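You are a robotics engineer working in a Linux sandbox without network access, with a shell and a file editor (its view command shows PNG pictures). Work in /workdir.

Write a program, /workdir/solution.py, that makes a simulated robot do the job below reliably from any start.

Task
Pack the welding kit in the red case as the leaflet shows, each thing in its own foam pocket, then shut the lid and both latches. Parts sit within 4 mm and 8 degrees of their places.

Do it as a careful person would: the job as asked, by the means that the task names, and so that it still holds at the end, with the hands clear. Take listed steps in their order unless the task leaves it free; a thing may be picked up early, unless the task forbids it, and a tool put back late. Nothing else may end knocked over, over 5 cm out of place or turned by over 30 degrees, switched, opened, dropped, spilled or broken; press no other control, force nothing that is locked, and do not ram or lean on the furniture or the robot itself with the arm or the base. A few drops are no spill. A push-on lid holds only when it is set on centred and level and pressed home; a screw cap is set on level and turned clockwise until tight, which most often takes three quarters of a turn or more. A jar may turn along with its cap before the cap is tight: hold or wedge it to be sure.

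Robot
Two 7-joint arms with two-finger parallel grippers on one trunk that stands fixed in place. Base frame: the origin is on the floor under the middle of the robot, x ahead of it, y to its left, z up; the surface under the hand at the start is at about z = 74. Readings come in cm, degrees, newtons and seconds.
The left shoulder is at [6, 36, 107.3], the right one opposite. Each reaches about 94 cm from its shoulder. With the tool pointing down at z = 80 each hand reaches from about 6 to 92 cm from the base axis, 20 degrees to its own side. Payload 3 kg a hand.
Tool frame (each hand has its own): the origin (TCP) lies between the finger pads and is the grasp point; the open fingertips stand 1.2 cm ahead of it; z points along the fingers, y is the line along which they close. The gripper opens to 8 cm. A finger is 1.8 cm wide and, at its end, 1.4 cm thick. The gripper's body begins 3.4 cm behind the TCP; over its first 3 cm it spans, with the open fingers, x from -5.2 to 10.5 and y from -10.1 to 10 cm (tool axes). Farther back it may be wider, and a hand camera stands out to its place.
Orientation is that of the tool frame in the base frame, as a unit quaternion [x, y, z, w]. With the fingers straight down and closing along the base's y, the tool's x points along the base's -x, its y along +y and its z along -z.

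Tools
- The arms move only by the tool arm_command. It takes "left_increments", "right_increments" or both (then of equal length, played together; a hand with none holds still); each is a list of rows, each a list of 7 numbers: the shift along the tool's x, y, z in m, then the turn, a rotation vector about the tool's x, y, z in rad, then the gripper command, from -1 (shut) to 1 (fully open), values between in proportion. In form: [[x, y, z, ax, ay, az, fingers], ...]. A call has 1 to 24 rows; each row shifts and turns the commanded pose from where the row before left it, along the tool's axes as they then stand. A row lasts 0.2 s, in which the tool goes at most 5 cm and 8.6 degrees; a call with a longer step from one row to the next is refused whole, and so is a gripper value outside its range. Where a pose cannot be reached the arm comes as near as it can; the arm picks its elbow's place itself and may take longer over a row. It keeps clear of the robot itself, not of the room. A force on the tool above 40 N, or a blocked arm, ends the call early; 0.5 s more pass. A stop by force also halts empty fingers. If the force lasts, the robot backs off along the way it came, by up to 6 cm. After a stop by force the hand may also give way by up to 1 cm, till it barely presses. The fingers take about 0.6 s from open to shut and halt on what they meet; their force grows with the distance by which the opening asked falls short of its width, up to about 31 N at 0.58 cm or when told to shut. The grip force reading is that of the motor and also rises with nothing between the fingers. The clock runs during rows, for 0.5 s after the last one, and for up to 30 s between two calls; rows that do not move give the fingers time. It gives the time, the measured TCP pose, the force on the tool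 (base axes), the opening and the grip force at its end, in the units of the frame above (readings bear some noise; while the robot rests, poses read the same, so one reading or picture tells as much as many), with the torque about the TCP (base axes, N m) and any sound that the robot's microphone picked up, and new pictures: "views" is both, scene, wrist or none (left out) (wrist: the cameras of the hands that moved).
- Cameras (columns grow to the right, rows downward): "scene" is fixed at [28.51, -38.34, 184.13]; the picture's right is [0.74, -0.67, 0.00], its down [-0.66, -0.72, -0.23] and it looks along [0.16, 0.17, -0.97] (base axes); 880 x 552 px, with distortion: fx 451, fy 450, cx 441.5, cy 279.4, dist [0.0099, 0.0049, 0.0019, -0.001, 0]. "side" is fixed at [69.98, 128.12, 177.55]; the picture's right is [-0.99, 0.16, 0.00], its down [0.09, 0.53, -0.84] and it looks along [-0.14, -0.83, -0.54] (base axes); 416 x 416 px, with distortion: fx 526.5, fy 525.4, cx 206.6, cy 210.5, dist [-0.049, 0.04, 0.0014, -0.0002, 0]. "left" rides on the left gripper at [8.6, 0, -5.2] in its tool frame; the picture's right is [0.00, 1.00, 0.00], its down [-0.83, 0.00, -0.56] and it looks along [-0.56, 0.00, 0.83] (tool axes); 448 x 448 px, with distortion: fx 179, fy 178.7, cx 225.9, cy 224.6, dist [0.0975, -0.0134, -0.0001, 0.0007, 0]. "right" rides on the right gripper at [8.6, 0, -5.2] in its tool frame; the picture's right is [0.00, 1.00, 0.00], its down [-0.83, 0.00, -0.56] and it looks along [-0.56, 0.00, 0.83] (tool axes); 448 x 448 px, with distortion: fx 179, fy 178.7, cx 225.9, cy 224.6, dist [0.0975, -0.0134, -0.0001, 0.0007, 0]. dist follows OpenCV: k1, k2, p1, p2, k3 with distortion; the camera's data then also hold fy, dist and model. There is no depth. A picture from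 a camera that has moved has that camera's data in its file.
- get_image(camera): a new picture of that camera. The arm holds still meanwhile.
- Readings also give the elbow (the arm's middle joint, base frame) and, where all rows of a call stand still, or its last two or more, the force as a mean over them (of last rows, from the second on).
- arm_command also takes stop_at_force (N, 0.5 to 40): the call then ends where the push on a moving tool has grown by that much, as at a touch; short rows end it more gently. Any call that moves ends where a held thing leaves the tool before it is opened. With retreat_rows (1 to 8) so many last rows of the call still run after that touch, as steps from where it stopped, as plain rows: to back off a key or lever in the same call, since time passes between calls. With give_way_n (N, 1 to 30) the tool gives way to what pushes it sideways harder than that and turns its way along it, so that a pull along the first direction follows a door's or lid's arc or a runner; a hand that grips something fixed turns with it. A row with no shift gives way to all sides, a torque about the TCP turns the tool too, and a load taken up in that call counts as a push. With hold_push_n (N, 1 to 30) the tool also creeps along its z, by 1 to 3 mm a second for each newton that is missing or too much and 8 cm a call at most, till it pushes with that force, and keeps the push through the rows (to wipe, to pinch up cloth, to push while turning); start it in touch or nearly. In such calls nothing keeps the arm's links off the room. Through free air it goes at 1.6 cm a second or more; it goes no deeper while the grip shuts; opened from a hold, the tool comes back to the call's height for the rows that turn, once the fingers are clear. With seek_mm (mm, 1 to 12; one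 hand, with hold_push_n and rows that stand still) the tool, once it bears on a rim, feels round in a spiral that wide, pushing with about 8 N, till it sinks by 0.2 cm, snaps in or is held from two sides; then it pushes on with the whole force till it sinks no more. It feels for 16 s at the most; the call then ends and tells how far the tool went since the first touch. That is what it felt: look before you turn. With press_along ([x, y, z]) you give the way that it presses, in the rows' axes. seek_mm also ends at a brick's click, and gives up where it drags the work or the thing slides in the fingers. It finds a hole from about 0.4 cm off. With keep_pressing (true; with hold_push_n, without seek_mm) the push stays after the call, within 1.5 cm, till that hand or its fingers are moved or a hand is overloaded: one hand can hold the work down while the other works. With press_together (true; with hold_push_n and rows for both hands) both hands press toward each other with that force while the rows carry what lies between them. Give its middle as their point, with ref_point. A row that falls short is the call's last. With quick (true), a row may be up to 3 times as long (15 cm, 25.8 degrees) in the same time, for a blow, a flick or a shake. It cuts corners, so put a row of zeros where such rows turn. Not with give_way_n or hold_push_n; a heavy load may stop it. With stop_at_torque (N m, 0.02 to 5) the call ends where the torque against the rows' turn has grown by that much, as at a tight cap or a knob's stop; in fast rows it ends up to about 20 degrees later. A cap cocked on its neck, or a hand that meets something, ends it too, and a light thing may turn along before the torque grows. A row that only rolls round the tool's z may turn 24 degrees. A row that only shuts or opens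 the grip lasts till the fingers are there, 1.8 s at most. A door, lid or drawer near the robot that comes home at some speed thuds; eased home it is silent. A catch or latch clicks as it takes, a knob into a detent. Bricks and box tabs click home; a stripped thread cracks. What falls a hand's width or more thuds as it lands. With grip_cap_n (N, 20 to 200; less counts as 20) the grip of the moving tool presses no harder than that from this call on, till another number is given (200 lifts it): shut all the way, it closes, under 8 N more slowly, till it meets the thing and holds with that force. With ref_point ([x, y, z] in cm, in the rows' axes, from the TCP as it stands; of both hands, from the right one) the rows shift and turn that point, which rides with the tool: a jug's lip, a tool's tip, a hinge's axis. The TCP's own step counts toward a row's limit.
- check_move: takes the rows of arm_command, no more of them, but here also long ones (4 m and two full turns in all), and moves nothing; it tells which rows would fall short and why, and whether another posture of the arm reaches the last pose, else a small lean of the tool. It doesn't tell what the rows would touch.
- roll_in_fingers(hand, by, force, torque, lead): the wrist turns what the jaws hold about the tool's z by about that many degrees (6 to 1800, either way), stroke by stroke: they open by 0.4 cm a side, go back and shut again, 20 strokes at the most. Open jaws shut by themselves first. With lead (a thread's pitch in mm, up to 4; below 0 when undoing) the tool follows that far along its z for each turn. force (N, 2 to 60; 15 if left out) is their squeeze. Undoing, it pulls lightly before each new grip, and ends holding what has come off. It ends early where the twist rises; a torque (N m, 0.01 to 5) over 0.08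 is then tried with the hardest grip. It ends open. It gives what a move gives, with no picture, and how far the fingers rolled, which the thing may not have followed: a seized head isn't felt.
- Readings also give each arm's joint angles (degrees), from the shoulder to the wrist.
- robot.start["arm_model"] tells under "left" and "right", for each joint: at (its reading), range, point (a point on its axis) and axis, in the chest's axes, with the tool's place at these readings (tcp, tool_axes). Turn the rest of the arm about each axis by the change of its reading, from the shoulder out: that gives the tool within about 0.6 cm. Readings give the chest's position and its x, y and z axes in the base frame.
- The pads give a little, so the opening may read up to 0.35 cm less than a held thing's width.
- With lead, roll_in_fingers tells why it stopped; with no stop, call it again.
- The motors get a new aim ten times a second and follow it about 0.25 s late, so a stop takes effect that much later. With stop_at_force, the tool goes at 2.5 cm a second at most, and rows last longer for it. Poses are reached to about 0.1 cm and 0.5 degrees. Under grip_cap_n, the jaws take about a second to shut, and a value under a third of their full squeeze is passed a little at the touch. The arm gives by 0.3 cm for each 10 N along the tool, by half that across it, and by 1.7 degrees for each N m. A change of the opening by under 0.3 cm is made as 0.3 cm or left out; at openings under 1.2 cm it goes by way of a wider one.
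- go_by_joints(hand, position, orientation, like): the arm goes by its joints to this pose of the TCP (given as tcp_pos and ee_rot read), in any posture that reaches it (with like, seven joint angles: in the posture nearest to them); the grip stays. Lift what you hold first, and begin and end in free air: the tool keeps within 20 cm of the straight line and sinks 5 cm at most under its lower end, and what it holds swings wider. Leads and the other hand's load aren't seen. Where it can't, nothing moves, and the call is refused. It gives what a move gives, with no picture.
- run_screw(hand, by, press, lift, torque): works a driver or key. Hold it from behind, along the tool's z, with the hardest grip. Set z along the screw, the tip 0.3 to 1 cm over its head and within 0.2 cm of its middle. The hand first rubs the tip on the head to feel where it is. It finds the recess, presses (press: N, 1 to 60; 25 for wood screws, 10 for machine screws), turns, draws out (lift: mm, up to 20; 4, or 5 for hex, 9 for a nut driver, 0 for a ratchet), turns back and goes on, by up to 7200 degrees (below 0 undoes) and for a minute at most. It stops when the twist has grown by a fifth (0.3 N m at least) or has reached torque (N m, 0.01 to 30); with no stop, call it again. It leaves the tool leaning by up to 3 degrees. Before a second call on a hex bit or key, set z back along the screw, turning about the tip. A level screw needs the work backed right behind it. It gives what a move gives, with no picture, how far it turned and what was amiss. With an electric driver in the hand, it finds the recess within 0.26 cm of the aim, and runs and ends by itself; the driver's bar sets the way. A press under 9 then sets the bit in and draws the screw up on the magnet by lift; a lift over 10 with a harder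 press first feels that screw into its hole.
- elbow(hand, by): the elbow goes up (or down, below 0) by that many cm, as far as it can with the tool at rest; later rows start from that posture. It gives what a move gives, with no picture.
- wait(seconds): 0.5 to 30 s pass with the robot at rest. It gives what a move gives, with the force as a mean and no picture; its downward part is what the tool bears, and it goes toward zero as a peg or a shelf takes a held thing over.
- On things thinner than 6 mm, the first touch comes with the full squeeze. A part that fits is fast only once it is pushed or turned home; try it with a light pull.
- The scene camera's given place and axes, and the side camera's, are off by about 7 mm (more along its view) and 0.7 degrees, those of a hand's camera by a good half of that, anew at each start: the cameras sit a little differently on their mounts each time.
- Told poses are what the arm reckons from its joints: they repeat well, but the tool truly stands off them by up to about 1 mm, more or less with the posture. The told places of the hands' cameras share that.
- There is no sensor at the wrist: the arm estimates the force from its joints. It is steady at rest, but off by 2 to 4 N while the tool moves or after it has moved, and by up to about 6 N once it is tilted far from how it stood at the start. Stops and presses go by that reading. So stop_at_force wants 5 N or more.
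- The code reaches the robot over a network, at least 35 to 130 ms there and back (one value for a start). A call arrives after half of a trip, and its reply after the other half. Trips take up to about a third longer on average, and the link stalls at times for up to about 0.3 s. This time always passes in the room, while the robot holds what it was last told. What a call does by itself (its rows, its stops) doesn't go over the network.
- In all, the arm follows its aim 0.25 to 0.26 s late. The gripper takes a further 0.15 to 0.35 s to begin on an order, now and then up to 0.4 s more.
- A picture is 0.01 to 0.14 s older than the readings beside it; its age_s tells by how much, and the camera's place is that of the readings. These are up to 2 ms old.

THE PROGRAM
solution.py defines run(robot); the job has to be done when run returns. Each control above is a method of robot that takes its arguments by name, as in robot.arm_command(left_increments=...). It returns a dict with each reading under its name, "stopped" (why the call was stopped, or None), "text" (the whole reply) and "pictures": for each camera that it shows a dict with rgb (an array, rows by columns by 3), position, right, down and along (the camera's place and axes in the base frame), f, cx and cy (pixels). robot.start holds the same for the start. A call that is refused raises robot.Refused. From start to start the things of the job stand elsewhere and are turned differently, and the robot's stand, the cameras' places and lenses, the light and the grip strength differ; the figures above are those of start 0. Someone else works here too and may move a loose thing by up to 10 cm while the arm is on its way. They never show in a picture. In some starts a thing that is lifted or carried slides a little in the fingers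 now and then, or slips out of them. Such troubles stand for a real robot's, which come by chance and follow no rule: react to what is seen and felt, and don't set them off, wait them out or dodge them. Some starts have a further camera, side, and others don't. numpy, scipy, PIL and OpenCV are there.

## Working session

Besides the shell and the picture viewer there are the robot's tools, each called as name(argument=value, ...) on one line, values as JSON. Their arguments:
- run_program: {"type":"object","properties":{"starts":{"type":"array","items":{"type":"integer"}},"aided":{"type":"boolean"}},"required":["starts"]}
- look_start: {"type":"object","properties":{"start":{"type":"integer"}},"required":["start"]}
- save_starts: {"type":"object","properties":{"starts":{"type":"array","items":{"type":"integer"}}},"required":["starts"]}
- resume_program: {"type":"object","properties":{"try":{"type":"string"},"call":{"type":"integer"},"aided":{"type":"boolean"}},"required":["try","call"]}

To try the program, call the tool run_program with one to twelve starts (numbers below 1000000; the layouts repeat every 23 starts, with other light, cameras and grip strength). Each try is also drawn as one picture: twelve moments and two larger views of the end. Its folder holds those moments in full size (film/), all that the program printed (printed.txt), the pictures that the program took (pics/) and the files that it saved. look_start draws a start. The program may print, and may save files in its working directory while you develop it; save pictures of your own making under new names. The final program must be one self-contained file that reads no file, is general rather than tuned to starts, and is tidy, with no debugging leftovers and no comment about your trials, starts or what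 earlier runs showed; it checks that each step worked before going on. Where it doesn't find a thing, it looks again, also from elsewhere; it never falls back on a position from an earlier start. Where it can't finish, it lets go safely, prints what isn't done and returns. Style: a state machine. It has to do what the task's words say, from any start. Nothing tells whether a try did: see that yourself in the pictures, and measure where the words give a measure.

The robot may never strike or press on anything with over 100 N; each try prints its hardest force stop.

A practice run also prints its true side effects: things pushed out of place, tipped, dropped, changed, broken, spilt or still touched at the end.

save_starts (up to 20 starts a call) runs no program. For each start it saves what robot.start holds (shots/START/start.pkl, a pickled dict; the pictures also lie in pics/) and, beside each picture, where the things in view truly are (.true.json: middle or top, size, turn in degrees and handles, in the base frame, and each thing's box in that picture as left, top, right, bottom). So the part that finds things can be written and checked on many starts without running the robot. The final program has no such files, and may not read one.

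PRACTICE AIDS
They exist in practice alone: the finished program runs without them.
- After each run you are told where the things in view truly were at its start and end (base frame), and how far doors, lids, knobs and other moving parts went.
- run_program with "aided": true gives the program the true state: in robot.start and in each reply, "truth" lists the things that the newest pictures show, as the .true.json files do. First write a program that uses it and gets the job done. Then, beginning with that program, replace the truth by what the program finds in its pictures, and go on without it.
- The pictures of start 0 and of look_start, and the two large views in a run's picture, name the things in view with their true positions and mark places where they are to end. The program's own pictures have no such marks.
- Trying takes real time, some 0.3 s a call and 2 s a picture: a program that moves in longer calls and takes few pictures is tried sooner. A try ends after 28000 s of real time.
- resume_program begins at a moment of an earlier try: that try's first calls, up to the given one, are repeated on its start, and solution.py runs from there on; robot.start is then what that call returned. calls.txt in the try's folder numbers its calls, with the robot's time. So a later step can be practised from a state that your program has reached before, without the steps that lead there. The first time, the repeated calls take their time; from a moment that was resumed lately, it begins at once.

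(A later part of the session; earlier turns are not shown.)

```bash
cd /workdir && cat src/c_vision.py src/d_arm.py
```

```text
# ---------------------------------------------------------------------------- pictures

def camera_frame(picture):
    axes = np.array([picture["right"], picture["down"], picture["along"]], float).T
    return frame(picture["position"], Rotation.from_matrix(axes).as_rotvec(degrees=True))


def step_of(change, contrast):
    """How much of a change of colour is of the expected kind."""
    return (change * contrast[..., :3]).sum(-1) + np.abs(change.mean(-1)) * contrast[..., 3]


class View:
    """A hand camera's picture, balanced so that the grey of the bench is about 1."""

    def __init__(self, picture, arm):
        self.arm, self.tool = arm, arm.pose
        self.cover = moved(arm.pose, PALM + fingers(arm.width))
        self.focal = np.array([picture["f"], picture.get("fy", picture["f"])], float)
        self.centre = np.array([picture["cx"], picture["cy"]], float)
        self.lens = picture.get("dist", [0] * 5)
        image = np.asarray(picture["rgb"], np.float32)
        pixels = image[:image.shape[0] * 3 // 5:4, ::4].reshape(-1, 3)
        plain = pixels[(np.ptp(pixels, axis=1) < 0.3 * pixels.max(1)) & (pixels.max(1) > 50)]
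        self.image = cv2.GaussianBlur(image / np.median(plain if len(plain) > 50 else pixels + 1, 0), (0, 0), 0.6)

    @property
    def pose(self):
        return self.tool @ self.arm.camera @ self.arm.mount

    @property
    def eye(self):
        return self.pose[:3, 3]

    def project(self, points, pose=None):
        pose = self.pose if pose is None else pose
        local = (points - pose[:3, 3]) @ pose[:3, :3]
        x, y = np.moveaxis(np.clip(local[..., :2] / np.maximum(local[..., 2:], 1e-3), -1.6, 1.6), -1, 0)
        k1, k2, p1, p2, k3 = self.lens
        r = x * x + y * y
        gain = 1 + r * (k1 + r * (k2 + r * k3))
        bent = [x * gain + 2 * p1 * x * y + p2 * (r + 2 * x * x), y * gain + 2 * p2 * x * y + p1 * (r + 2 * y * y)]
        return np.stack(bent, -1) * self.focal + self.centre

    def sample(self, pixels):
        pixels = pixels.astype(np.float32)
        return cv2.remap(self.image, pixels[..., 0], pixels[..., 1], cv2.INTER_CUBIC, None, cv2.BORDER_REPLICATE)

    def sees(self, points, solids=(), grow=0.15):
        pixels = self.project(points)
        inside = ((pixels > 5) & (pixels < np.array(self.image.shape[1::-1]) - 6)).all(-1)
        inside &= (points - self.eye) @ self.pose[:3, 2] > 2
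        inside[inside] = ~(hidden(self.cover, self.eye, points[inside], 0.3)
                           | hidden(solids, self.eye, points[inside], grow))
        return inside

    def light(self, points, solids):
        """How light it is where these points show; not a number if they are hidden."""
        points = points[self.sees(points, solids)]
        return np.median(self.sample(self.project(points[None]))) if len(points) else np.nan

    def across(self, points, along, out):
        """The way out across each edge in the picture."""
        pixels = self.project(points)
        across = unit(self.project(points + 0.01 * along) - pixels)[:, ::-1] * (1, -1)
        return across * np.sign(((self.project(points + 0.01 * out) - pixels) * across).sum(1, keepdims=True) + 1e-12)

    def edges(self, points, along, out, contrast, reach):
        """Looks across each model edge, up to reach pixels, for the strongest step of its contrast.

        Gives where that lies, the way across the edge and how clear the step is, from 0 to 1.
        """
        pixels, across = self.project(points), self.across(points, along, out)
        tangent = across[:, ::-1] * (1, -1)
        offsets = np.arange(-round(reach * 4) - 4, round(reach * 4) + 5) / 4
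        lines = pixels[:, None] + offsets[:, None] * across[:, None]
        colours = sum(self.sample(lines + side * tangent[:, None]) for side in (-1, 0, 1)) / 3
        steps = step_of(colours[:, 6:] - colours[:, :-6], contrast[:, None])
        best, rows = steps[:, 1:-1].argmax(1) + 1, np.arange(len(points))
        before, peak, after = (steps[rows, best + k] for k in (-1, 0, 1))
        clear = np.clip(peak / (colours.mean((1, 2)) + 0.15) / 0.04 - 0.4, 0, 1) * (peak >= np.maximum(before, after))
        offset = offsets[best + 3] + (clear > 0) * (after - before) / (8 * np.abs(2 * peak - before - after) + 1e-9)
        return pixels + offset[:, None] * across, across, clear


def adjust(misses, weights, start, doubt, scale):
    """The values near zero, within their doubt, that make the misses (pixels) small; outliers count little."""
    values = start.copy()
    for _ in range(3):
        miss = misses(values)
        slopes = np.stack([(misses(values + step) - miss) / 1e-3 for step in np.eye(len(values)) * 1e-3], 1)
        weighted = slopes.T * weights / (1 + (miss / scale) ** 2) ** 2
        values -= np.linalg.solve(weighted @ slopes + np.diag(doubt ** -2), weighted @ miss + values / doubt ** 2)
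    return values


@dataclass
class Fit:
    """A fitted frame, the share of the edges in view that agree with it, and how many were in view."""
    pose: np.ndarray
    agreement: float = 0.0
    count: int = 0


def fit(views, model, pose, doubt, reaches, solids=(), axes=np.eye(4), arm=None):
    """Fits a thing's frame to the edges of its model, and the mount of an arm's camera if one is given.

    The doubt tells how far the thing may be shifted along the axes, and turned about them.
    """
    pivot = axes.copy()
    pivot[:3, 3] = pose[:3, 3]
    rest = inverse(pivot) @ pose
    doubt = np.r_[doubt, [0.3] * 3 + [0.5] * 3 if arm else []]
    values = np.r_[np.zeros(6), np.r_[arm.mount[:3, 3], turn_of(arm.mount)] if arm else []]

    def placed(v):
        return pivot @ frame(v[:3], v[3:6]) @ rest

    def misses(v):
        now, mount = placed(v), frame(v[6:9], v[9:]) if arm else None
        return np.concatenate([
            ((view.project(carry(now, points), view.tool @ arm.camera @ mount if arm else None) - found) * across).sum(1)
            for view, points, found, across, _ in matches])

    for reach in reaches:
        pose, matches = placed(values), []
        for view in views:
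            edges = model(carry(inverse(pose), view.eye))
            points, along, out, contrast = (column[view.sees(carry(pose, edges[0]), solids)] for column in edges)
            if len(points):
                matches.append((view, points, *view.edges(
                    carry(pose, points), along @ pose[:3, :3].T, out @ pose[:3, :3].T, contrast, reach)))
        if not matches:
            return Fit(pose)
        clear = np.concatenate([match[-1] for match in matches])
        values = adjust(misses, 2 * clear, values, doubt, max(0.6, reach / 2))
        if arm:
            arm.mount = frame(values[6:9], values[9:])
    play = 0.025 if len({view.arm for view in views}) == 1 else 0.06
    slack = np.concatenate([0.3 + play * view.focal[0] / np.linalg.norm(carry(pose, points) - view.eye, axis=1)
                            for view, points, *_ in matches])
    return Fit(placed(values), np.mean(clear * np.clip(2 - np.abs(misses(values)) / slack, 0, 1)), len(clear))


def slide(views, model, pose, reach, solids=()):
    """The frame shifted on the level, by up to reach, to where its model's edges show best; and how well."""
    shifts = plane_points(np.eye(4), *[np.linspace(-reach, reach, 15)] * 2, 0).reshape(-1, 1, 3)
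    scores = [np.zeros((len(shifts), 10))]
    for view in views:
        edges = carry_edges(pose, model(carry(inverse(pose), view.eye)))
        points, along, out, contrast = (column[view.sees(edges[0], solids)][::2] for column in edges)
        if len(points):
            pixels, across = view.project(points + shifts), view.across(points, along, out)
            inner, outer = view.sample(pixels - 1.3 * across), view.sample(pixels + 1.3 * across)
            scores.append(np.clip(step_of(outer - inner, contrast) / ((outer + inner).mean(-1) + 0.3) / 0.08, -0.5, 1))
    scores = np.hstack(scores).mean(1)
    return shift(*shifts[scores.argmax(), 0]) @ pose, scores.max()


def plane_points(pose, xs, ys, z):
    return carry(pose, np.stack([*np.meshgrid(xs, ys), np.full((len(ys), len(xs)), z)], -1))


def redness(colours):
    red, green, blue = np.moveaxis(colours, -1, 0)
    return np.clip(((red - np.maximum(green, blue)) / (red + 0.1) - 0.25) * 5, 0, 1) * (green < 1.4 * blue + 0.05)


def spot_case(view):
    """The case's frame, roughly, from its red rim."""
    cell = 0.3
    xs, ys = np.arange(0, 100, cell), np.arange(-80, 50, cell)
    points = plane_points(np.eye(4), xs, ys, BENCH_HEIGHT + FOAM_HEIGHT + RIM)
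    red = (redness(view.sample(view.project(points))) * view.sees(points)).astype(np.float32)
    span = np.arange(-90, 91) * cell
    best = (-np.inf, None)
    for yaw in np.arange(-45, 46, 1.5):
        local = np.abs(plane_points(spin(z=-yaw), span, span, 0))
        inset = np.minimum(11.5 - local[..., 0], 19 - local[..., 1])
        rim, within = np.abs(inset) < 0.3, (inset > 1.2) & (inset < 3)
        match = cv2.filter2D(red, -1, (rim / rim.sum() - within / within.sum()).astype(np.float32),
                             borderType=cv2.BORDER_CONSTANT)
        row, column = np.unravel_index(match.argmax(), match.shape)
        if match.max() > best[0]:
            best = match.max(), frame((xs[column], ys[row], BENCH_HEIGHT + FOAM_HEIGHT), (0, 0, yaw))
    return best[1]


class TopView:
    """The views merged into one picture from above, sharp at a height over the bench."""

    CELL = 0.2

    def __init__(self, views, bench, height, solids):
        xs, ys = np.arange(-21.2, 46, self.CELL), np.arange(-45, 58, self.CELL)
        points = plane_points(bench, xs, ys, height - FOAM_HEIGHT)
        total, weights = np.zeros(points.shape), np.full(points.shape[:2], 1e-12)
        for view in views:
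            far = np.linalg.norm(view.eye - points, axis=-1)
            steep = (view.eye[2] - points[..., 2]) / far
            seen = (steep > 0.45) & (far < 42)
            seen[seen] = view.sees(points[seen], solids)
            weight = seen * steep ** 10 / far ** 2
            total += weight[..., None] * view.sample(view.project(points))
            weights += weight
        self.points, self.seen, self.yaw = points, weights > 1e-9, heading(bench)
        closest = ndimage.distance_transform_edt(~self.seen, return_distances=False, return_indices=True)
        shades = np.log(np.maximum(total / weights[..., None], 0) + 0.1)[tuple(closest)].astype(np.float32)
        self.light = shades.mean(-1)
        self.tint = (shades - self.light[..., None]) @ np.exp(np.radians([0, 120, 240]) * 1j)

    def showing(self, colour):
        """How strongly each cell shows a colour."""
        if colour in HUES:
            hue, spread_of_hue = HUES[colour]
            off = np.angle(self.tint * np.exp(-1j * np.radians(hue)), deg=True)
            return np.minimum(np.abs(self.tint), 0.7) * np.exp(-(off / spread_of_hue) ** 2)
        return self.light * (-1 if colour in ("dark", "hole") else 1) - 0.5 * np.abs(self.tint)

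    def match(self, kind, rest):
        """How well the kind's colours match at each cell, with its frame at rest over that cell."""
        cells = int((kind.radius + 3) / self.CELL)
        points = plane_points(np.eye(4), *[np.arange(-cells, cells + 1) * self.CELL] * 2, 0)
        tops = np.array([solid.moved(rest).met(np.array([0, 0, 1e3]), points) for solid in kind.solids])
        colours = np.where(np.isfinite(tops.min(0)), np.array([s.colour for s in kind.solids])[tops.argmin(0)], "")
        scores = []
        for colour in kind.colours:
            inside = (colours == colour) | (colours == "hole") & (colour == "dark")
            if inside.any():
                around = ndimage.binary_dilation(inside, iterations=2 if kind.radius < 1.5 else 4) & ~inside
                scores.append(cv2.filter2D(self.showing(colour).astype(np.float32), -1,
                                           (inside / inside.sum() - around / around.sum()).astype(np.float32)))
        return np.prod(np.maximum(scores, 0), axis=0) ** (1 / len(scores))

    def guesses(self, kind, rest, free, count):
        """Frames in which a part of that kind may rest, at up to count places among the free cells."""
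        yaws = np.arange(0, kind.repeat or (1 if rest[2, 2] > 0.9 else 360), 10)
        scores = np.array([self.match(kind, spin(z=yaw) @ rest) for yaw in yaws])
        best = scores.max(0) * (self.seen & free)
        rows, columns = np.nonzero((best == ndimage.maximum_filter(best, 13)) & (best > 0.02))
        for k in np.argsort(-best[rows, columns])[:count]:
            by_yaw = scores[:, rows[k], columns[k]]
            peaks = (by_yaw >= np.maximum(np.roll(by_yaw, 1), np.roll(by_yaw, -1))) & (by_yaw > 0.85 * by_yaw.max())
            for yaw in yaws[peaks][np.argsort(-by_yaw[peaks])[:4]]:
                yield frame((*self.points[rows[k], columns[k], :2], BENCH_HEIGHT), (0, 0, self.yaw + yaw)) @ rest


class EdgeGrid:
    """For a grid of points round a place: how clearly each view shows an edge there, by its way and contrast."""

    WAYS = circle(16)[:, :2].astype(np.float32)

    def __init__(self, views, kind, place, reach, height):
        self.views, self.kind = views, kind
        self.cell = np.clip(np.linalg.norm(kind.half) / 9, 0.22, 0.5)
        self.margin = int(np.linalg.norm(kind.half) / self.cell) + 2
        lines = [np.arange(-self.margin, size / self.cell + self.margin) * self.cell for size in (2 * reach, 2 * reach, height)]
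        grid = np.stack(np.meshgrid(*lines, indexing="ij"), -1) + (*(place[:2] - reach), BENCH_HEIGHT)
        self.points = grid[(slice(self.margin, -self.margin),) * 3]
        self.place, self.steps = self.points.mean((0, 1, 2)), {}
        for view in views:
            seen = view.sees(grid)
            columns, rows = np.moveaxis(np.rint(view.project(grid) * seen[..., None]).astype(int), -1, 0)
            for contrast in {CONTRASTS[solid.colour] for solid in kind.solids if solid.colour}:
                self.steps[view, contrast] = [image[rows, columns] * seen for image in self.step_images(view, contrast)]

    def step_images(self, view, contrast):
        """For each way across an edge, how clearly a step of that contrast shows near each pixel."""
        slopes = np.stack([cv2.Sobel(view.image, -1, *order) / 4 for order in ((1, 0), (0, 1))], 2)
        slopes = slopes @ np.add(contrast[:3], contrast[3] / 3) / (view.image.mean(-1, keepdims=True) + 0.15)
        along = np.moveaxis(unit(slopes) @ self.WAYS.T, -1, 0)
        clear = np.clip(np.linalg.norm(slopes, axis=-1) / 0.1 - 0.4, 0, 1)
        clear = clear * np.clip(((np.abs(along) if contrast[3] else along) - 0.82) / 0.1, 0, 1)
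        width = 2 * round(0.5 * self.cell * view.focal[0] / np.linalg.norm(view.eye - self.place)) + 1
        near = np.array([cv2.GaussianBlur(cv2.dilate(image, np.ones((width, width))), (0, 0), width / 3) for image in clear])
        return (100 * (near - near.mean(0))).astype(np.int8)

    def match(self, turn):
        """How well the part's edges show with its middle at each point and the part turned so."""
        total, count = np.zeros(self.points.shape[:3], np.int16), 10
        pose = shift(*self.place) @ turn @ shift(*-self.kind.middle)
        for view in self.views:
            edges = carry_edges(pose, self.kind.edges(carry(inverse(pose), view.eye), True))
            points, along, out, contrasts = (column[::len(column) // 30 + 1] for column in edges)
            ways = (view.across(points, along, out) @ self.WAYS.T).argmax(1)
            corners = np.rint((points - self.place) / self.cell).astype(int) + self.margin
            for (x, y, z), (xe, ye, ze), way, contrast in zip(corners, corners + total.shape, ways, contrasts):
                total += self.steps[view, tuple(contrast)][way][x:xe, y:ye, z:ze]
            count += len(points)
        return total / np.float32(count)

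    def guesses(self, solids):
        """Frames in which the part may lie on the solids, the likeliest first."""
        kind, gaps, found = self.kind, distance(solids, self.points), []
        free = (gaps > 0.7 * kind.half.min() - 0.3) & (gaps < np.linalg.norm(kind.half) + 1.5)
        step = 15 if kind.topple < 180 or not kind.repeat else 22.5
        for up, yaw in itertools.product(sphere(step, kind.topple), np.arange(0, kind.repeat or 1, step)):
            turn = frame(turn=turn_between((0, 0, 1), up)) @ spin(z=yaw)
            scores = self.match(turn) * free
            best = np.unravel_index(scores.argmax(), scores.shape)
            found.append((scores[best], shift(*self.points[best]) @ turn @ shift(*-kind.middle)))
        return [pose for _, pose in sorted(found, key=lambda guess: -guess[0])]


# ---------------------------------------------------------------------------- the arms

class Setback(Exception):
    """A step did not work out as planned."""


class NoWay(Setback):
    """No move could be planned."""


@dataclass
class Load:
    """A part in the fingers: its frame in the tool's, its width, and how well the camera saw it there."""
    kind: Kind
    pose: np.ndarray
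    width: float
    agreement: float = 0.0


class Arm:
    """One arm: its readings, its kinematics with the elbow up, and its moves."""

    BODY = Skin(cloud(PALM + CAMERA_BODY + WRIST, 1.1), 3.5)
    FINGER = Skin(cloud(FINGER, 0.4), 1.2)
    ELBOW_PLAY = np.array([0.5, 0.5, 1, 1, 1, 1.5, 1.5, 1.5, 1.5, 1.5, 1])
    CENTRING = np.array([0, 0, 1.0, 0, 0.15, 0, 0])
    JOINT_MARGINS = np.array([[10, -10], [8, -8], [20, -20], [30, -3], [20, -20], [8, -8], [10, -10]])

    def __init__(self, robot, side):
        self.robot, self.side = robot, side
        model = robot.start["arm_model"][side]
        chest = frame(robot.start["chest position"])
        chest[:3, :3] = np.transpose(robot.start["chest axes"])
        self.rest_angles = np.array(model["at"], float)
        self.limits = np.array(model["range"], float) + self.JOINT_MARGINS
        self.pivots = carry(chest, model["point"])
        self.axes = unit(np.array(model["axis"]) @ chest[:3, :3].T)
        self.shoulder, self.sense = self.pivots[0], np.sign(self.axes[0, 2])
        self.column = disc(11, -35, 8).moved(frame(self.shoulder))
        self.parking = tool(self.shoulder + (32, 0, 20))
        self.sounds = ""
        self.read(robot.start)
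        self.camera = inverse(self.pose) @ camera_frame(robot.start["pictures"][side])
        self.mount = np.eye(4)
        self.load = None
        self.rest_pose = self.aim = self.pose
        self.opening = min(self.width, FULL_OPENING)

    def read(self, reply):
        self.reply = reply
        self.pose = frame(reply[self.side + "_tcp_pos"],
                          Rotation.from_quat(reply[self.side + "_ee_rot"]).as_rotvec(degrees=True))
        self.width = reply[self.side + "_width"]
        self.force = np.array(reply[self.side + "_contact_force"], float)
        self.angles = np.array(reply[self.side + "_joint angles"], float)
        self.sounds += "".join(line for line in reply["text"].splitlines() if "heard" in line)

    def make_way(self, y):
        """Moves the parking place out on the arm's own side, if it lies within 27 cm of that y."""
        side = np.sign(self.shoulder[1])
        out = max(0.0, 27 - side * (self.shoulder[1] - y))
        self.parking = tool(self.shoulder + (32 - 0.4 * out, side * out, 20))

    @property
    def holds_load(self):
        return self.width > self.load.width - min(0.8, 0.6 * self.load.width)

    # Kinematics

    def chain(self, angles):
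        """The joints' points and axes and the tool's pose, for each row of joint angles."""
        motion = np.tile(np.eye(4), (len(angles), 1, 1))
        pivots, axes = [], []
        for pivot, axis, change in zip(self.pivots, self.axes, np.radians(angles - self.rest_angles).T):
            pivots.append(motion[:, :3, :3] @ pivot + motion[:, :3, 3])
            axes.append(motion[:, :3, :3] @ axis)
            step = np.tile(np.eye(4), (len(angles), 1, 1))
            step[:, :3, :3] = Rotation.from_rotvec(change[:, None] * axis).as_matrix()
            step[:, :3, 3] = pivot - step[:, :3, :3] @ pivot
            motion = motion @ step
        return np.stack(pivots, 1), np.stack(axes, 1), motion @ self.rest_pose

    def slopes(self, angles):
        """The tool's pose, and how each joint shifts it (in units of 30 cm) and turns it."""
        pivots, axes, poses = self.chain(angles)
        return poses, np.concatenate([np.cross(axes, poses[:, None, :3, 3] - pivots) / 30, axes], 2)

    def postures(self, poses):
        """The joint angles for each pose, and whether they are well in range."""
        poses = np.array(poses)
        wrists = poses[:, :3, 3] - 21 * poses[:, :3, 2] - self.shoulder
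        bearing = np.degrees(np.arctan2(wrists[:, 1], wrists[:, 0]))
        yaw = np.degrees(np.arctan2(-poses[:, 0, 1] - poses[:, 1, 0], poses[:, 1, 1] - poses[:, 0, 0]))
        middle = self.limits[6].mean()
        angles = np.tile([0.0, 0, 0, 125, 0, 55, 0], (len(poses), 1))
        angles[:, 0] = self.sense * bearing
        angles[:, 6] = self.sense * (bearing - yaw)
        for pull in np.geomspace(0.3, 3e-4, 14):
            reached, slopes = self.slopes(angles)
            twist = Rotation.from_matrix(poses[:, :3, :3] @ reached[:, :3, :3].transpose(0, 2, 1)).as_rotvec()
            miss = np.c_[(poses - reached)[:, :3, 3] / 30, twist]
            change = np.linalg.solve(slopes @ slopes.transpose(0, 2, 1) + pull * np.diag(self.CENTRING + 0.02),
                                     slopes @ miss[..., None] - pull * (self.CENTRING * np.radians(angles))[..., None])
            angles += np.degrees(np.clip(change[..., 0], -0.5, 0.5))
        angles[:, 6] = middle + (angles[:, 6] - middle + 180) % 360 - 180
        return angles, self.in_range(angles) & (np.abs(miss).max(1) < 0.002)

    def in_range(self, angles, excess=0.0):
        return ((angles >= self.limits[:, 0] - excess) & (angles <= self.limits[:, 1] + excess)).all(1)

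    def links(self, angles):
        """Balls that cover the links: their middles for each row of joint angles, and their radii."""
        pivots, axes, _ = self.chain(angles)
        wrist, inward, back = pivots[:, 5], axes[:, 5] * self.sense, unit(pivots[:, 3] - pivots[:, 5])
        back = axes[:, 4] * np.sign((axes[:, 4] * back).sum(1, keepdims=True))
        balls = [(wrist + along * back + aside * inward, radius) for along, aside, radius in (
            (0, 1, 5.5), (0, 7.5, 5.8), (7, 7.5, 5.5), (14, 5, 6.5), (21, 1.5, 7), (29, 0, 7), (36, 0, 7.5))]
        balls += [(pivots[:, 3] + aside * axes[:, 3], 7.5) for aside in (-5, 5)]
        balls += [(pivots[:, 2], 7.5), ((pivots[:, 2] + pivots[:, 0]) / 2, 7)]
        return np.stack([middle for middle, _ in balls], 1), np.array([radius for _, radius in balls])

    def hand_room(self, poses, solids, opening, load=None, enough=1.5):
        """How much room the hand has to spare at each pose; below zero if it touches."""
        aside = np.zeros_like(poses)
        aside[:, :3, 3] = poses[:, :3, 1] * np.reshape(opening, (-1, 1)) / 2
        skins = [(poses, self.BODY, 0.3), (poses + aside, self.FINGER, 0), ((poses - aside) @ spin(z=180), self.FINGER, 0)]
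        spare = np.full(len(poses), float(enough))
        for at, skin, pad in skins + ([(poses @ load.pose, load.kind.skin, 0)] if load else []):
            free = spare > -0.5
            spare[free] = np.minimum(spare[free], skin.clearance(solids + [self.column], at[free], enough + pad) - pad)
        return spare

    def link_room(self, angles, solids):
        middles, radii = self.links(angles)
        return (distance(solids, middles) - radii - self.ELBOW_PLAY).min(1)

    def room_in(self, angles, solids, opening, load=None, enough=1.5):
        """How much room the whole arm has to spare in each posture."""
        return np.minimum(self.link_room(angles, solids),
                          self.hand_room(self.chain(angles)[2], solids, opening, load, enough))

    def room(self, poses, solids, opening, load=None, enough=1.5):
        """How much room the whole arm has to spare at each pose; below zero where it cannot reach."""
        poses = np.reshape(poses, (-1, 4, 4))
        spare = self.hand_room(poses, solids, opening, load, enough)
        free = spare > -0.3
        if free.any():
            angles, reachable = self.postures(poses[free])
            spare[free] = np.where(reachable, np.minimum(spare[free], self.link_room(angles, solids)), -1)
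        return spare

    def solids(self, pose=None):
        """The arm as an obstacle, where it is or with its tool at a pose."""
        middles, radii = self.links(self.angles[None] if pose is None else self.postures([pose])[0])
        hand = PALM + CAMERA_BODY + WRIST + fingers(self.width)
        hand += moved(self.load.pose, self.load.kind.solids) if self.load else []
        return (moved(self.pose if pose is None else pose, hand) + [self.column]
                + [disc(r + 1, -r, r).moved(frame(middle)) for middle, r in zip(middles[0], radii)])

    # Moves

    def command(self, rows, **options):
        self.read(self.robot.arm_command(**{self.side + "_increments": rows}, **options))
        return self.reply["stopped"]

    def row(self, step=np.eye(4)):
        return [*map(float, step[:3, 3] / 100), *map(float, np.radians(turn_of(step))),
                float(np.clip(2 * self.opening / FULL_OPENING - 1, -1, 1))]

    def travel(self, *goals, step=2.0, turn=4.0, **options):
        """Goes straight through the poses, in rows of at most step and turn. Tells whether it was stopped."""
        poses = [self.aim]
        for goal in goals:
            start, change = poses[-1], inverse(poses[-1]) @ goal
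            count = max(1, int(np.ceil(max(np.divide(apart(start, goal), (step, turn))) - 1e-6)))
            poses += [start @ frame(change[:3, 3] * share, turn_of(change) * share)
                      for share in np.arange(1, count + 1) / count]
        rows = [self.row(inverse(a) @ b) for a, b in zip(poses, poses[1:])]
        for first in range(0, len(rows), 24):
            if self.command(rows[first:first + 24], **options):
                self.aim = self.pose
                return True
        self.aim = poses[-1]
        return False

    def move(self, *goals, **options):
        """Goes straight through the poses, where nothing should be in the way."""
        self.travel(*goals, **options)
        self.check_arrival()

    def swing(self, pose, angles):
        """Goes by the joints to a pose in a posture. A load is carried along that way slowly."""
        if self.load:
            self.move(*self.chain(np.linspace(self.angles, angles, 5))[2][1:-1], pose, step=1.6, turn=5)
            if np.abs(self.angles - angles).max() < 4:
                return
        self.read(self.robot.go_by_joints(hand=self.side, position=pose[:3, 3].tolist(), like=angles.tolist(),
                                          orientation=Rotation.from_matrix(pose[:3, :3]).as_quat().tolist()))
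        self.aim = pose
        self.check_arrival()

    def check_arrival(self):
        far, angle = apart(self.pose, self.aim)
        if self.load and not self.holds_load:
            raise Setback(f"the {self.load.kind.name} has slipped out of the fingers")
        if self.reply["stopped"] or far > 1.0 or angle > 4:
            self.aim = self.pose
            raise Setback(f"the {self.side} arm did not get through ({self.reply['stopped'] or 'out of reach'})")

    def grip(self, opening, squeeze=200):
        self.opening = float(np.clip(opening, 0, FULL_OPENING))
        self.command([self.row()] * 4, grip_cap_n=squeeze)

    def release(self, gap):
        self.grip(self.load.width + gap + 0.2)
        self.load = None

    def lay_down(self):
        """Lowers the load onto whatever is under it and lets go."""
        self.travel(shift(z=BENCH_HEIGHT - self.aim[2, 3]) @ self.aim, step=0.3, stop_at_force=6)
        self.release(0.8)
        self.move(shift(z=5) @ self.aim, step=1)

    def look(self):
        self.command([self.row()], views="wrist")
        return View(self.reply["pictures"][self.side], self)
```

```bash
cd /workdir && cat src/e_scene.py
```

```text
# ---------------------------------------------------------------------------- what is known

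@dataclass(eq=False)
class Part:
    """A thing that lies loose, the views in which it was last seen from near by, and whether it was put there."""
    kind: Kind
    pose: np.ndarray
    views: tuple = ()
    staged: bool = False

    @property
    def solids(self):
        return moved(self.pose, self.kind.solids)


class Scene:
    """The case with its lid, the furniture round it, and the things that are loose or packed."""

    def __init__(self, case):
        self.case = self.bench = case
        self.lid = LID_OPEN
        self.folds = dict.fromkeys(LATCHES, 0.0)
        self.loose = []
        self.packed = {}
        self.mistakes = []

    def fixtures(self, lid=None, flaps=LATCHES):
        lid = moved(lid_frame(self.lid if lid is None else lid),
                    LID + [FLAP.moved(flap_frame(latch, self.folds[latch])) for latch in flaps])
        return moved(self.bench, [BENCH] + FURNITURE) + moved(self.case, [FOAM] + TRAY + lid)

    def things(self, without=None):
        """The loose and the packed things, leaving out one part or pocket."""
        packed = [moved(self.case @ pose, pocket.kind.solids) for pocket, pose in self.packed.items() if pocket is not without]
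        return sum([part.solids for part in self.loose if part is not without] + packed, [])

    def behind_lid(self, part):
        x, y, _ = carry(inverse(self.case), part.pose[:3, 3])
        return bool(x > 12 and abs(y) < 16)

    def on_bench(self, pose):
        x, y, _ = carry(inverse(self.bench), pose[:3, 3])
        return -19 < x < 45 and y > -43

    def hazard(self, points):
        """How bad it would be if a part fell from each of these points."""
        x, y, z = np.moveaxis(carry(inverse(self.bench), points), -1, 0)
        below = points * (1, 1, 0) + (0, 0, BENCH_HEIGHT + 1.5)
        return (4 * (distance(moved(self.case, [FOAM]), below) < 2) + 20 * ((x < -19) | (y < -43)) + 0.5 * np.maximum(z - 5, 0)
                + 2 * sum(distance(part.solids, below) < 2.5 for part in self.loose))

    def empty_pockets(self):
        return [pocket for pocket in POCKETS if pocket not in self.packed]

    def missing(self, kind):
        """How many parts of a kind are neither packed nor found."""
        wanted = sum(pocket.kind is kind for pocket in self.empty_pockets()) if kind.pockets else 1
        return wanted - sum(part.kind is kind for part in self.loose)

    def forget(self, part):
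        self.loose.remove(part)
        self.mistakes.append(part)

    def confirm(self, part, kind, pose, views):
        """Takes over what a near look has shown. Another part that was taken for this one is forgotten."""
        part.kind, part.pose, part.views = kind, pose, views
        if self.missing(kind) < 0:
            others = [other for other in self.loose if other.kind is kind and other is not part]
            self.loose.remove(others[0] if others else part)

    def fit_case(self, views, reaches, arm=None, solids=()):
        """Fits the case's frame to the mouths of the empty pockets, and with it the mount of an arm's camera."""
        mouths = joined([pocket.edges for pocket in self.empty_pockets()])
        doubt = (1, 1, 0.003, 0.02, 0.02, 2) if arm else (1, 1, 0.08, 0.08, 0.08, 2)
        return fit(views, lambda eye: mouths, level(self.case, FOAM_TOP), doubt, reaches,
                   moved(self.case, TRAY) + list(solids) + self.things(), arm=arm)

    def fit_full_case(self, views, reaches, solids=()):
        """Fits the case's frame to the parts that are packed."""
        def edges(eye):
            return joined([carry_edges(pose, pocket.kind.edges(carry(inverse(pose), eye)))
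                           for pocket, pose in self.packed.items()])

        return fit(views, edges, level(self.case, FOAM_TOP), (1, 1, 0.003, 0.02, 0.02, 2), reaches,
                   moved(self.case, TRAY + [SUNK_FOAM]) + list(solids))

    def shows_lid_shut(self, view):
        points = plane_points(self.case, np.arange(-9, 10), np.arange(-16, 17), 4.8)
        return redness(view.sample(view.project(points)))[view.sees(points)].mean() > 0.5

    def fit_packed(self, views, pocket):
        return fit(views, pocket.kind.edges, self.case @ self.packed[pocket], (0.05, 0.05, 0.3, 2, 2, 1), (5, 3, 2, 1.5),
                   self.things(pocket) + moved(self.case, TRAY + [SUNK_FOAM]))

    def identify(self, view, part):
        """The kind that fits a part best, of those that it may be taken for, and its fit."""
        pose, fits = part.pose, {}
        if part.kind is MARKER:
            other_way, cap = pose @ shift(y=-3.2) @ spin(z=180), np.linspace((0, 2.3, 1.2), (0, 4.5, 1.2), 6)
            solids = self.fixtures()[1:] + self.things(part)
            if view.light(carry(other_way, cap), solids) < 0.8 * view.light(carry(pose, cap), solids):
                pose = other_way
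        for kind in CUPS + NOSES if part.kind in CUPS + NOSES else [part.kind]:
            turns = (0, 90, 180, 270) if kind is TAPE else (0,)
            fits[kind] = max((self.fit_part([view], Part(kind, pose @ spin(z=turn)), (6, 4, 2.5, 1.5), part, 0.8)
                              for turn in turns), key=lambda found: found.agreement)
        return max(fits.items(), key=lambda item: item[1].agreement + 0.05 * (item[0] is part.kind))

    def fit_part(self, views, part, reaches, without=None, search=0.0):
        """Fits a part that stands on the bench, after a search that far round its supposed place."""
        kind, pose = part.kind, part.pose
        doubt = (0.5, 0.5, 0.05 if len(views) > 1 else 0.01, 0.05, 0.05, 8 if kind.repeat else 0.01)
        views = [view for view in views if np.linalg.norm(view.eye - pose[:3, 3]) < 30 + kind.radius]
        solids = self.fixtures()[1:] + self.things(without or part)
        if search:
            pose, score = max((slide(views, kind.edges, spun, search, solids)
                               for spun in [turned(pose, (0, 0, yaw)) for yaw in ((0, -7, 7) if kind.repeat else (0,))]),
                              key=lambda result: result[1])
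            if score < 0.12:
                return Fit(pose)
        return fit(views, kind.edges, pose, doubt, (12, 9, *reaches) if kind is WELDER else reaches, solids)

    def supports(self):
        """What a part may have fallen on. The foam is left low, as a part may have sunk into a pocket."""
        return [solid for solid in self.fixtures() if solid.colour != "foam"] + self.things() + moved(self.case, [POCKET_FLOOR])

    def fit_tumbled(self, views, kind, pose, reaches, without=None):
        """Fits a part that may lie in any way."""
        solids = [solid for solid in self.fixtures()[1:] if solid.colour != "foam"] + self.things(without)
        solids = [solid for solid in solids if solid.distance(pose[:3, 3]) < 12]
        centred = fit(views, lambda eye: carry_edges(shift(*-kind.middle), kind.edges(eye + kind.middle, True)),
                      pose @ shift(*kind.middle), (0.4, 0.4, 0.4, 8, 8, 8), reaches, solids)
        return replace(centred, pose=centred.pose @ shift(*-kind.middle))

    def find_tumbled(self, views, kind, place, height):
        """The best fit of a part that lies in any way within 6 cm of a place, if there is a good one."""
        solids = [solid for solid in self.supports() if solid.distance(place) < 20]
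        tried, fits = [], []
        for pose in EdgeGrid(views, kind, place, 6, height).guesses(solids):
            same = [np.linalg.norm((other - pose) @ (*kind.middle, 1)) < 1 and
                    (apart(other, pose)[1] if kind.repeat else np.linalg.norm(turn_between(other[:3, 2], pose[:3, 2]))) < 25
                    for other in tried]
            if len(tried) < 16 and not any(same) and distance(solids, carry(pose, kind.shell)).min() > -0.8:
                tried.append(pose)
                fits.append(self.fit_tumbled(views, kind, pose, (6, 4, 2.5, 1.5)))
        fits = [found for found in fits if -0.4 < distance(solids, carry(found.pose, kind.shell)).min() < 1.8]
        return sorted(fits, key=lambda found: -(found.agreement - 0.35) * found.count)

    def detect(self, views):
        """Looks in the views for the things that are missing, the plainest first."""
        solids = moved(self.bench, FURNITURE) + moved(self.case, TRAY + moved(lid_frame(self.lid), LID))
        tops = {}
        for group in ([WELDER], [BLOCK], [TAPE], [FOOT], [KEY], [MARKER], [COUPLER], CUPS + NOSES, [BOLT]):
            wanted, finds = sum(self.missing(kind) for kind in group), []
            if not wanted or not views:
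                continue
            focus = group[0].focus
            top = tops[focus] = tops.get(focus) or TopView(views, self.bench, focus, solids)
            low = top.points[top.seen] * (1, 1, 0) + (0, 0, BENCH_HEIGHT + 1.5)
            free = top.seen.copy()
            free[top.seen] = distance(moved(self.case, [FOAM]) + self.things(), low) > 0.8
            for kind in group:
                for pose in top.guesses(kind, np.eye(4), free, 3 + wanted * (3 if kind is BOLT else 1)):
                    found = self.fit_part(views, Part(kind, pose), (4, 3, 2, 1.5), search=1.8)
                    finds.append((found.agreement * found.count / (found.count + 20), Part(kind, found.pose)))
            settled = []
            for score, part in sorted(finds, key=lambda find: -find[0]):
                mistaken = any(other.kind is part.kind and apart(part.pose, other.pose)[0] < 0.6 for other in self.mistakes)
                taken = any(apart(part.pose, other.pose)[0] < part.kind.radius for other in settled)
                room = part.kind.skin.clearance(self.fixtures()[1:], part.pose[None], 1)[0]
                if score > 0.4 and room > -0.25 and not mistaken and not taken:
                    settled.append(part)
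                    if self.missing(part.kind) > 0:
                        self.loose.append(part)
```

```bash
cd /workdir && sed -n 1,270p src/f_plan.py
```

```text
# ---------------------------------------------------------------------------- planning

TILTS = (0, -8, 8, -15, 15, -22, 22, -28, 28, -34, 34, -40, 40, 46, 52, 58)


@dataclass(eq=False)
class Grasp:
    """The tool's frame in a part's, before the fingers close and after. A plain one is fit for packing."""
    before: np.ndarray
    after: np.ndarray
    width: float
    span: float
    cost: float = 0.0
    lift: float = 0.5
    rise: float = 4.5
    flat: float = 0.0
    plain: bool = True

    def way(self, pose):
        """The poses by which the tool leaves a part at a pose: up, then back along itself or flatter."""
        at = pose @ self.before
        lifted = shift(z=self.lift) @ at
        return [at, lifted, shift(*(-self.flat * unit(at[:2, 2]))) @ lifted @ shift(z=self.rise / at[2, 2])]


def tilted_tool(tilt, sink):
    """A tilted tool with its tips at height 0, centred on their lowest stretch; and how long that is."""
    pad = np.array([(x, 0, z) for x in np.linspace(-0.9, 0.9, 19) for z in np.linspace(-1.2, FINGERTIP, 25)])
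    tilted = tool((0, 0, 0)) @ spin(y=tilt)
    x, _, z = carry(tilted, pad).T
    sunk = x[z < z.min() + sink]
    return shift(-(sunk.min() + sunk.max()) / 2, 0, -z.min()) @ tilted, np.ptp(sunk)


@lru_cache(None)
def grasps(kind):
    """All the ways to take a part of this kind, the best first."""
    result = []
    for grip, tilt in itertools.product(kind.grips, TILTS):
        tilted, sunk = tilted_tool(tilt, min(1.3, kind.height - grip.at[2]))
        variants = ([(0, 0, 0)] + [(skew, 0, 0) for skew in grip.skews] + [(0, lean, 0) for lean in grip.leans]
                    + [(0, 0, offset) for offset in grip.offsets])
        for skew, lean, offset in variants:
            span = (grip.width + sunk * abs(np.sin(np.radians(skew)))) / np.cos(np.radians(skew))
            rise = max(0.0, (span / 2 + 2) * abs(np.sin(np.radians(lean))) + 0.2 - grip.at[2])
            cost = (0.08 * (abs(tilt) + abs(skew)) + 0.3 * abs(lean) + 6 * abs(offset) + 0.6 * np.hypot(*grip.at[:2])
                    + 3 * max(0.0, grip.at[2] + 1.2 - kind.height))
            for yaw in grip.yaws if span + 0.6 < FULL_OPENING else ():
                before, after = (frame(np.add(grip.at, (0, 0, rise)), (0, 0, yaw + off))
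                                 @ frame((offset, 0, 0), (lean, 0, 0)) @ tilted for off in (skew, 0))
                if not skew or distance(kind.solids, carry(before, cloud(fingers(span + 0.6), 0.5))).min() > 0.05:
                    grasp = Grasp(before, after, grip.width, span, cost + 3 * bool(yaw % 15), 1.6 if skew else 0.5,
                                  plain=abs(tilt) <= 28 and not (skew or lean or offset or yaw % 15))
                    result += [grasp] + [replace(grasp, cost=grasp.cost + 1, rise=2.3 - grasp.lift, flat=flat, plain=False)
                                         for flat in (0, 2.5) if tilt >= 15]
    return sorted(result, key=lambda grasp: grasp.cost)


@lru_cache(None)
def presses(kind):
    """All the ways to press on a part of this kind with the shut fingers."""
    result = []
    for top, yaw, tilt in itertools.product(kind.tops, range(0, 360, 15), (0, 15, 28, 40, 46, 52)):
        pose = frame(np.subtract(top, (0, 0, 0.2)), (0, 0, yaw)) @ tilted_tool(tilt, 0.05)[0]
        result.append(Grasp(pose, pose, 0, 0, 0.08 * tilt + 0.4 * np.hypot(*top[:2]), 0.8, 0.2, tilt / 25, False))
    return result


def plain_grasps(kind):
    return [grasp for grasp in grasps(kind) if grasp.plain]


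def held(load):
    """The grasp in which a load is."""
    return Grasp(inverse(load.pose), inverse(load.pose), load.width, load.width)


@dataclass(frozen=True)
class LidHold:
    """An arm holds the lid by a latch's lip, with a tilt that changes from low to open.

    The flap folds as the lid is raised and unfolds as it is lowered, so that it twists less in the fingers.
    """
    arm: Arm
    latch: float
    tilts: tuple
    low: float
    FOLD, UPRIGHT = 35, 12

    def pose(self, case, angle, fold=0.0):
        at = carry(lid_frame(angle) @ flap_frame(self.latch, fold), (-3.7, 0, -0.7))
        return case @ tool(at) @ spin(y=np.interp(angle, (self.low + 30, LID_OPEN), self.tilts))

    def swing(self, start, end, fold, step=2.5):
        """The lid's angles and the flap's folds on the way from start to end."""
        angles = np.linspace(start, end, int(abs(end - start) / step) + 2)
        return list(zip(angles, np.clip(fold + angles - start, 0, self.FOLD)))

    def unfolding(self, case):
        """The poses through which the shut fingertips stand the open lid's flap upright."""
        hinge = (lid_frame(LID_OPEN) @ flap_frame(self.latch, 0))[:3, 3]
        arc = [carry(spin(y=angle), (-4.4, 0, 0)) - (0, 0, 1) for angle in np.linspace(10, 83, 8)]
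        return [case @ tool(hinge + corner) @ spin(y=self.tilts[1]) @ shift(0.9, 0, -FINGERTIP)
                for corner in [(-5.2, 0, 7), (-5.2, 0, 0), *arc, (-3, 0, 7)]]

    @property
    def firm(self):
        return abs(self.arm.width - 3.0) < 0.4


@dataclass
class Pick:
    """A planned pick. With a pull, the shut fingers only press on the part and draw it that far."""
    arm: Arm
    part: Part
    grasp: Grasp
    opening: float
    hold: LidHold = None
    direct: bool = False
    pull: np.ndarray = None


class Router:
    """Finds the postures through which an arm can swing, as it is now, without touching."""

    LEVERS = np.array([1.1, 1.1, 0.9, 0.8, 0.35, 0.35, 0.18])
    WANTED, LEAST = 0.9, 0.45

    def __init__(self, arm, solids, hazard, chance):
        self.arm, self.solids, self.hazard, self.chance = arm, solids, hazard, chance

    def room(self, angles, enough=1.2):
        arm = self.arm
        return arm.room_in(np.array(angles), self.solids, max(arm.opening, arm.width), arm.load, enough)

    def lengths(self, a, b):
        return np.linalg.norm((a - b) * self.LEVERS, axis=-1)

    def route(self, goal):
        """The stops on the way to the goal, as poses and postures."""
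        (end,), (reachable,) = self.arm.postures([goal])
        reachable = reachable and self.room([end])[0] > -0.1
        path = reachable and self.connect(self.arm.angles, end)
        for height in (11, 24) if self.arm.load else (24,):
            if reachable and not path:
                out, back = self.escape(self.arm.angles, height), self.escape(end, height)
                middle = self.connect(out[-1], back[-1])
                path = middle and self.shorten(out[:-1] + middle + back[-2::-1])
        if not path:
            raise NoWay(f"the {self.arm.side} arm has no clear way")
        legs = [np.abs(b - a).max() / 25 if self.arm.load else self.lengths(a, b) / 45 for a, b in zip(path, path[1:])]
        stops = np.vstack([np.linspace(a, b, 2 + int(count))[1:] for a, b, count in zip(path, path[1:], legs)])
        return list(zip([*self.arm.chain(stops)[2][:-1], goal], stops))

    def clear(self, a, b, rooms, wanted):
        """Whether a leg keeps the wanted room, or near its ends about the rooms that they have."""
        gone = np.linspace(0, self.lengths(a, b), 3 + int(self.lengths(a, b) / 1.2))
        needed = [np.maximum(room - 0.15, np.minimum(0.1, room - 0.15 + 0.1 * way))
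                  for room, way in zip(rooms, (gone, gone[::-1]))]
        return (self.room(np.linspace(a, b, len(gone))) >= np.minimum(wanted, np.min(needed, 0))).all()

    def vias(self, ends):
        """Poses above and behind the ends of a way and, for a load, on the level round about."""
        vias = [pose @ shift(z=-back) for pose in ends for back in (7, 15)]
        vias += [shift(*(-back * unit(pose[:2, 2])), up) @ pose for pose in ends for back, up in ((4, 0), (8, 2), (14, 7))]
        for pose, facing, up, back in itertools.product(ends, ends, (4, 10, 20), (0, 14)):
            vias.append(shift(*(pose[:3, 3] - facing[:3, 3] + (-back, 0, up))) @ facing)
        if self.arm.load:
            start, end = (ends @ self.arm.load.pose)[:, :3, 3]
            spots = plane_points(shift(*end[:2]), *[np.arange(-64, 65, 8)] * 2, max(start[2], end[2])).reshape(-1, 3)
            detours = cdist(spots, [start, end]).sum(1) - np.linalg.norm(end - start)
            for spot in spots[(detours < 22) & (self.hazard(spots) < 2)]:
                vias += [shift(*(spot - start)) @ ends[0], shift(*(spot - end)) @ ends[1]]
        return vias

    def costs(self, nodes):
        """The cost of each leg: its length and, for a load, the harm that a fall on it would do."""
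        costs = self.lengths(nodes[:, None], nodes) + 4
        if self.arm.load:
            a, b = np.triu_indices(len(nodes), 1)
            ways = np.linspace(nodes[a], nodes[b], 6).reshape(-1, 7)
            places = (self.arm.chain(ways)[2] @ self.arm.load.pose)[:, :3, 3].reshape(6, -1, 3)
            harm = self.hazard((places[1:] + places[:-1]) / 2) * np.linalg.norm(np.diff(places, axis=0), axis=-1)
            costs[a, b] = costs[b, a] = costs[a, b] + harm.sum(0)
        return costs

    def connect(self, start, end):
        """The cheapest clear path from one posture to another; legs are checked as they are needed."""
        angles, reachable = self.arm.postures(self.vias(self.arm.chain(np.array([start, end]))[2]))
        nodes = np.vstack([start, end, angles[reachable & (self.room(angles) > 0.5)]])
        rooms, costs, checked = self.room(nodes), self.costs(nodes), set()
        for _ in range(150 + len(nodes)):
            before, path = dijkstra(costs, indices=1, return_predecessors=True)[1], [0]
            if before[0] < 0:
                break
            while path[-1] != 1:
                path.append(before[path[-1]])
            for a, b in set(zip(path, path[1:])) - checked:
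                if not self.clear(nodes[a], nodes[b], rooms[[a, b]], self.WANTED):
                    costs[a, b] = costs[b, a] = 0
                    break
                checked.add((a, b))
            else:
                return list(nodes[path])
        return None

    def random_steps(self, angles):
        """For each posture a short step of the joints that shifts and turns the tool about a few axes."""
        shape = (len(angles), 6)
        twists = self.chance.uniform(-1, 1, shape) * (self.chance.random(shape) < 0.55) * (3.5, 3.5, 3.5, 6, 6, 10)
        return (twists[:, None] @ np.linalg.pinv(self.arm.slopes(angles)[1], 0.02))[:, 0]

    def escape(self, start, height):
        """Short steps from a posture out into the open: through roomy ones, upward, and away from those tried."""
        arm = self.arm
        nodes, parents, rooms, tried = start[None], [0], self.room([start]), np.zeros((0, 7))
        heights, crowding = arm.chain(nodes)[2][:, 2, 3], np.zeros(1)

        def nearness(a, b):
            return np.exp(-(self.lengths(a[:, None], b) / 3) ** 2).sum(1)

        for _ in range(300):
            order = np.argsort(0.12 * crowding - np.minimum(rooms, 1.4) - 0.2 * heights)
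            if heights[order[0]] > max(heights[0] + height / 3, BENCH_HEIGHT + height) and rooms[order[0]] > 1.3:
                break
            sources = np.resize(order[:3], 45)
            steps = self.random_steps(nodes[sources])
            ends, halfway = nodes[sources] + steps, nodes[sources] + steps / 2
            found = self.room(np.vstack([ends, halfway]), 1.4).reshape(2, -1).min(0)
            good = (found > np.minimum(self.LEAST, rooms[sources] - 0.01)) & arm.in_range(ends, 3)
            crowding += nearness(nodes, nodes[order[:3]])
            tried = np.vstack([tried, nodes[order[:3]]])
            if good.any():
                nodes, parents = np.vstack([nodes, ends[good]]), parents + list(sources[good])
                rooms, heights = np.r_[rooms, found[good]], np.r_[heights, arm.chain(ends[good])[2][:, 2, 3]]
                crowding = np.r_[crowding, nearness(ends[good], tried)]
        path = [order[0]]
        while path[-1]:
            path.append(parents[path[-1]])
        return list(nodes[path[::-1]])

    def shorten(self, path):
        """Leaves out the stops that can be cut off with hardly less room."""
        rooms, kept = self.room(path), [0]
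        while kept[-1] < len(path) - 1:
            a = kept[-1]
            kept.append(next((b for b in range(len(path) - 1, a + 1, -1) if self.clear(
                path[a], path[b], rooms[[a, b]], min(self.WANTED, rooms[a + 1:b].min() - 0.05))), a + 1))
        return [path[k] for k in kept]


class Planner:
    """Finds routes, viewpoints, grasps and resting places that the arms can take without touching."""

    PLACE_HOVER = 4.3
    RELEASE = 0.4

    def __init__(self, scene, arms):
        self.scene, self.arms = scene, arms
        self.chance = np.random.default_rng(0)
        self.whim = 0.0

    def other(self, arm):
        return self.arms[arm is self.arms[0]]

    def jitter(self, count):
        """Random costs, so that a step that has failed is planned differently."""
        return self.whim * self.chance.random(count)
```

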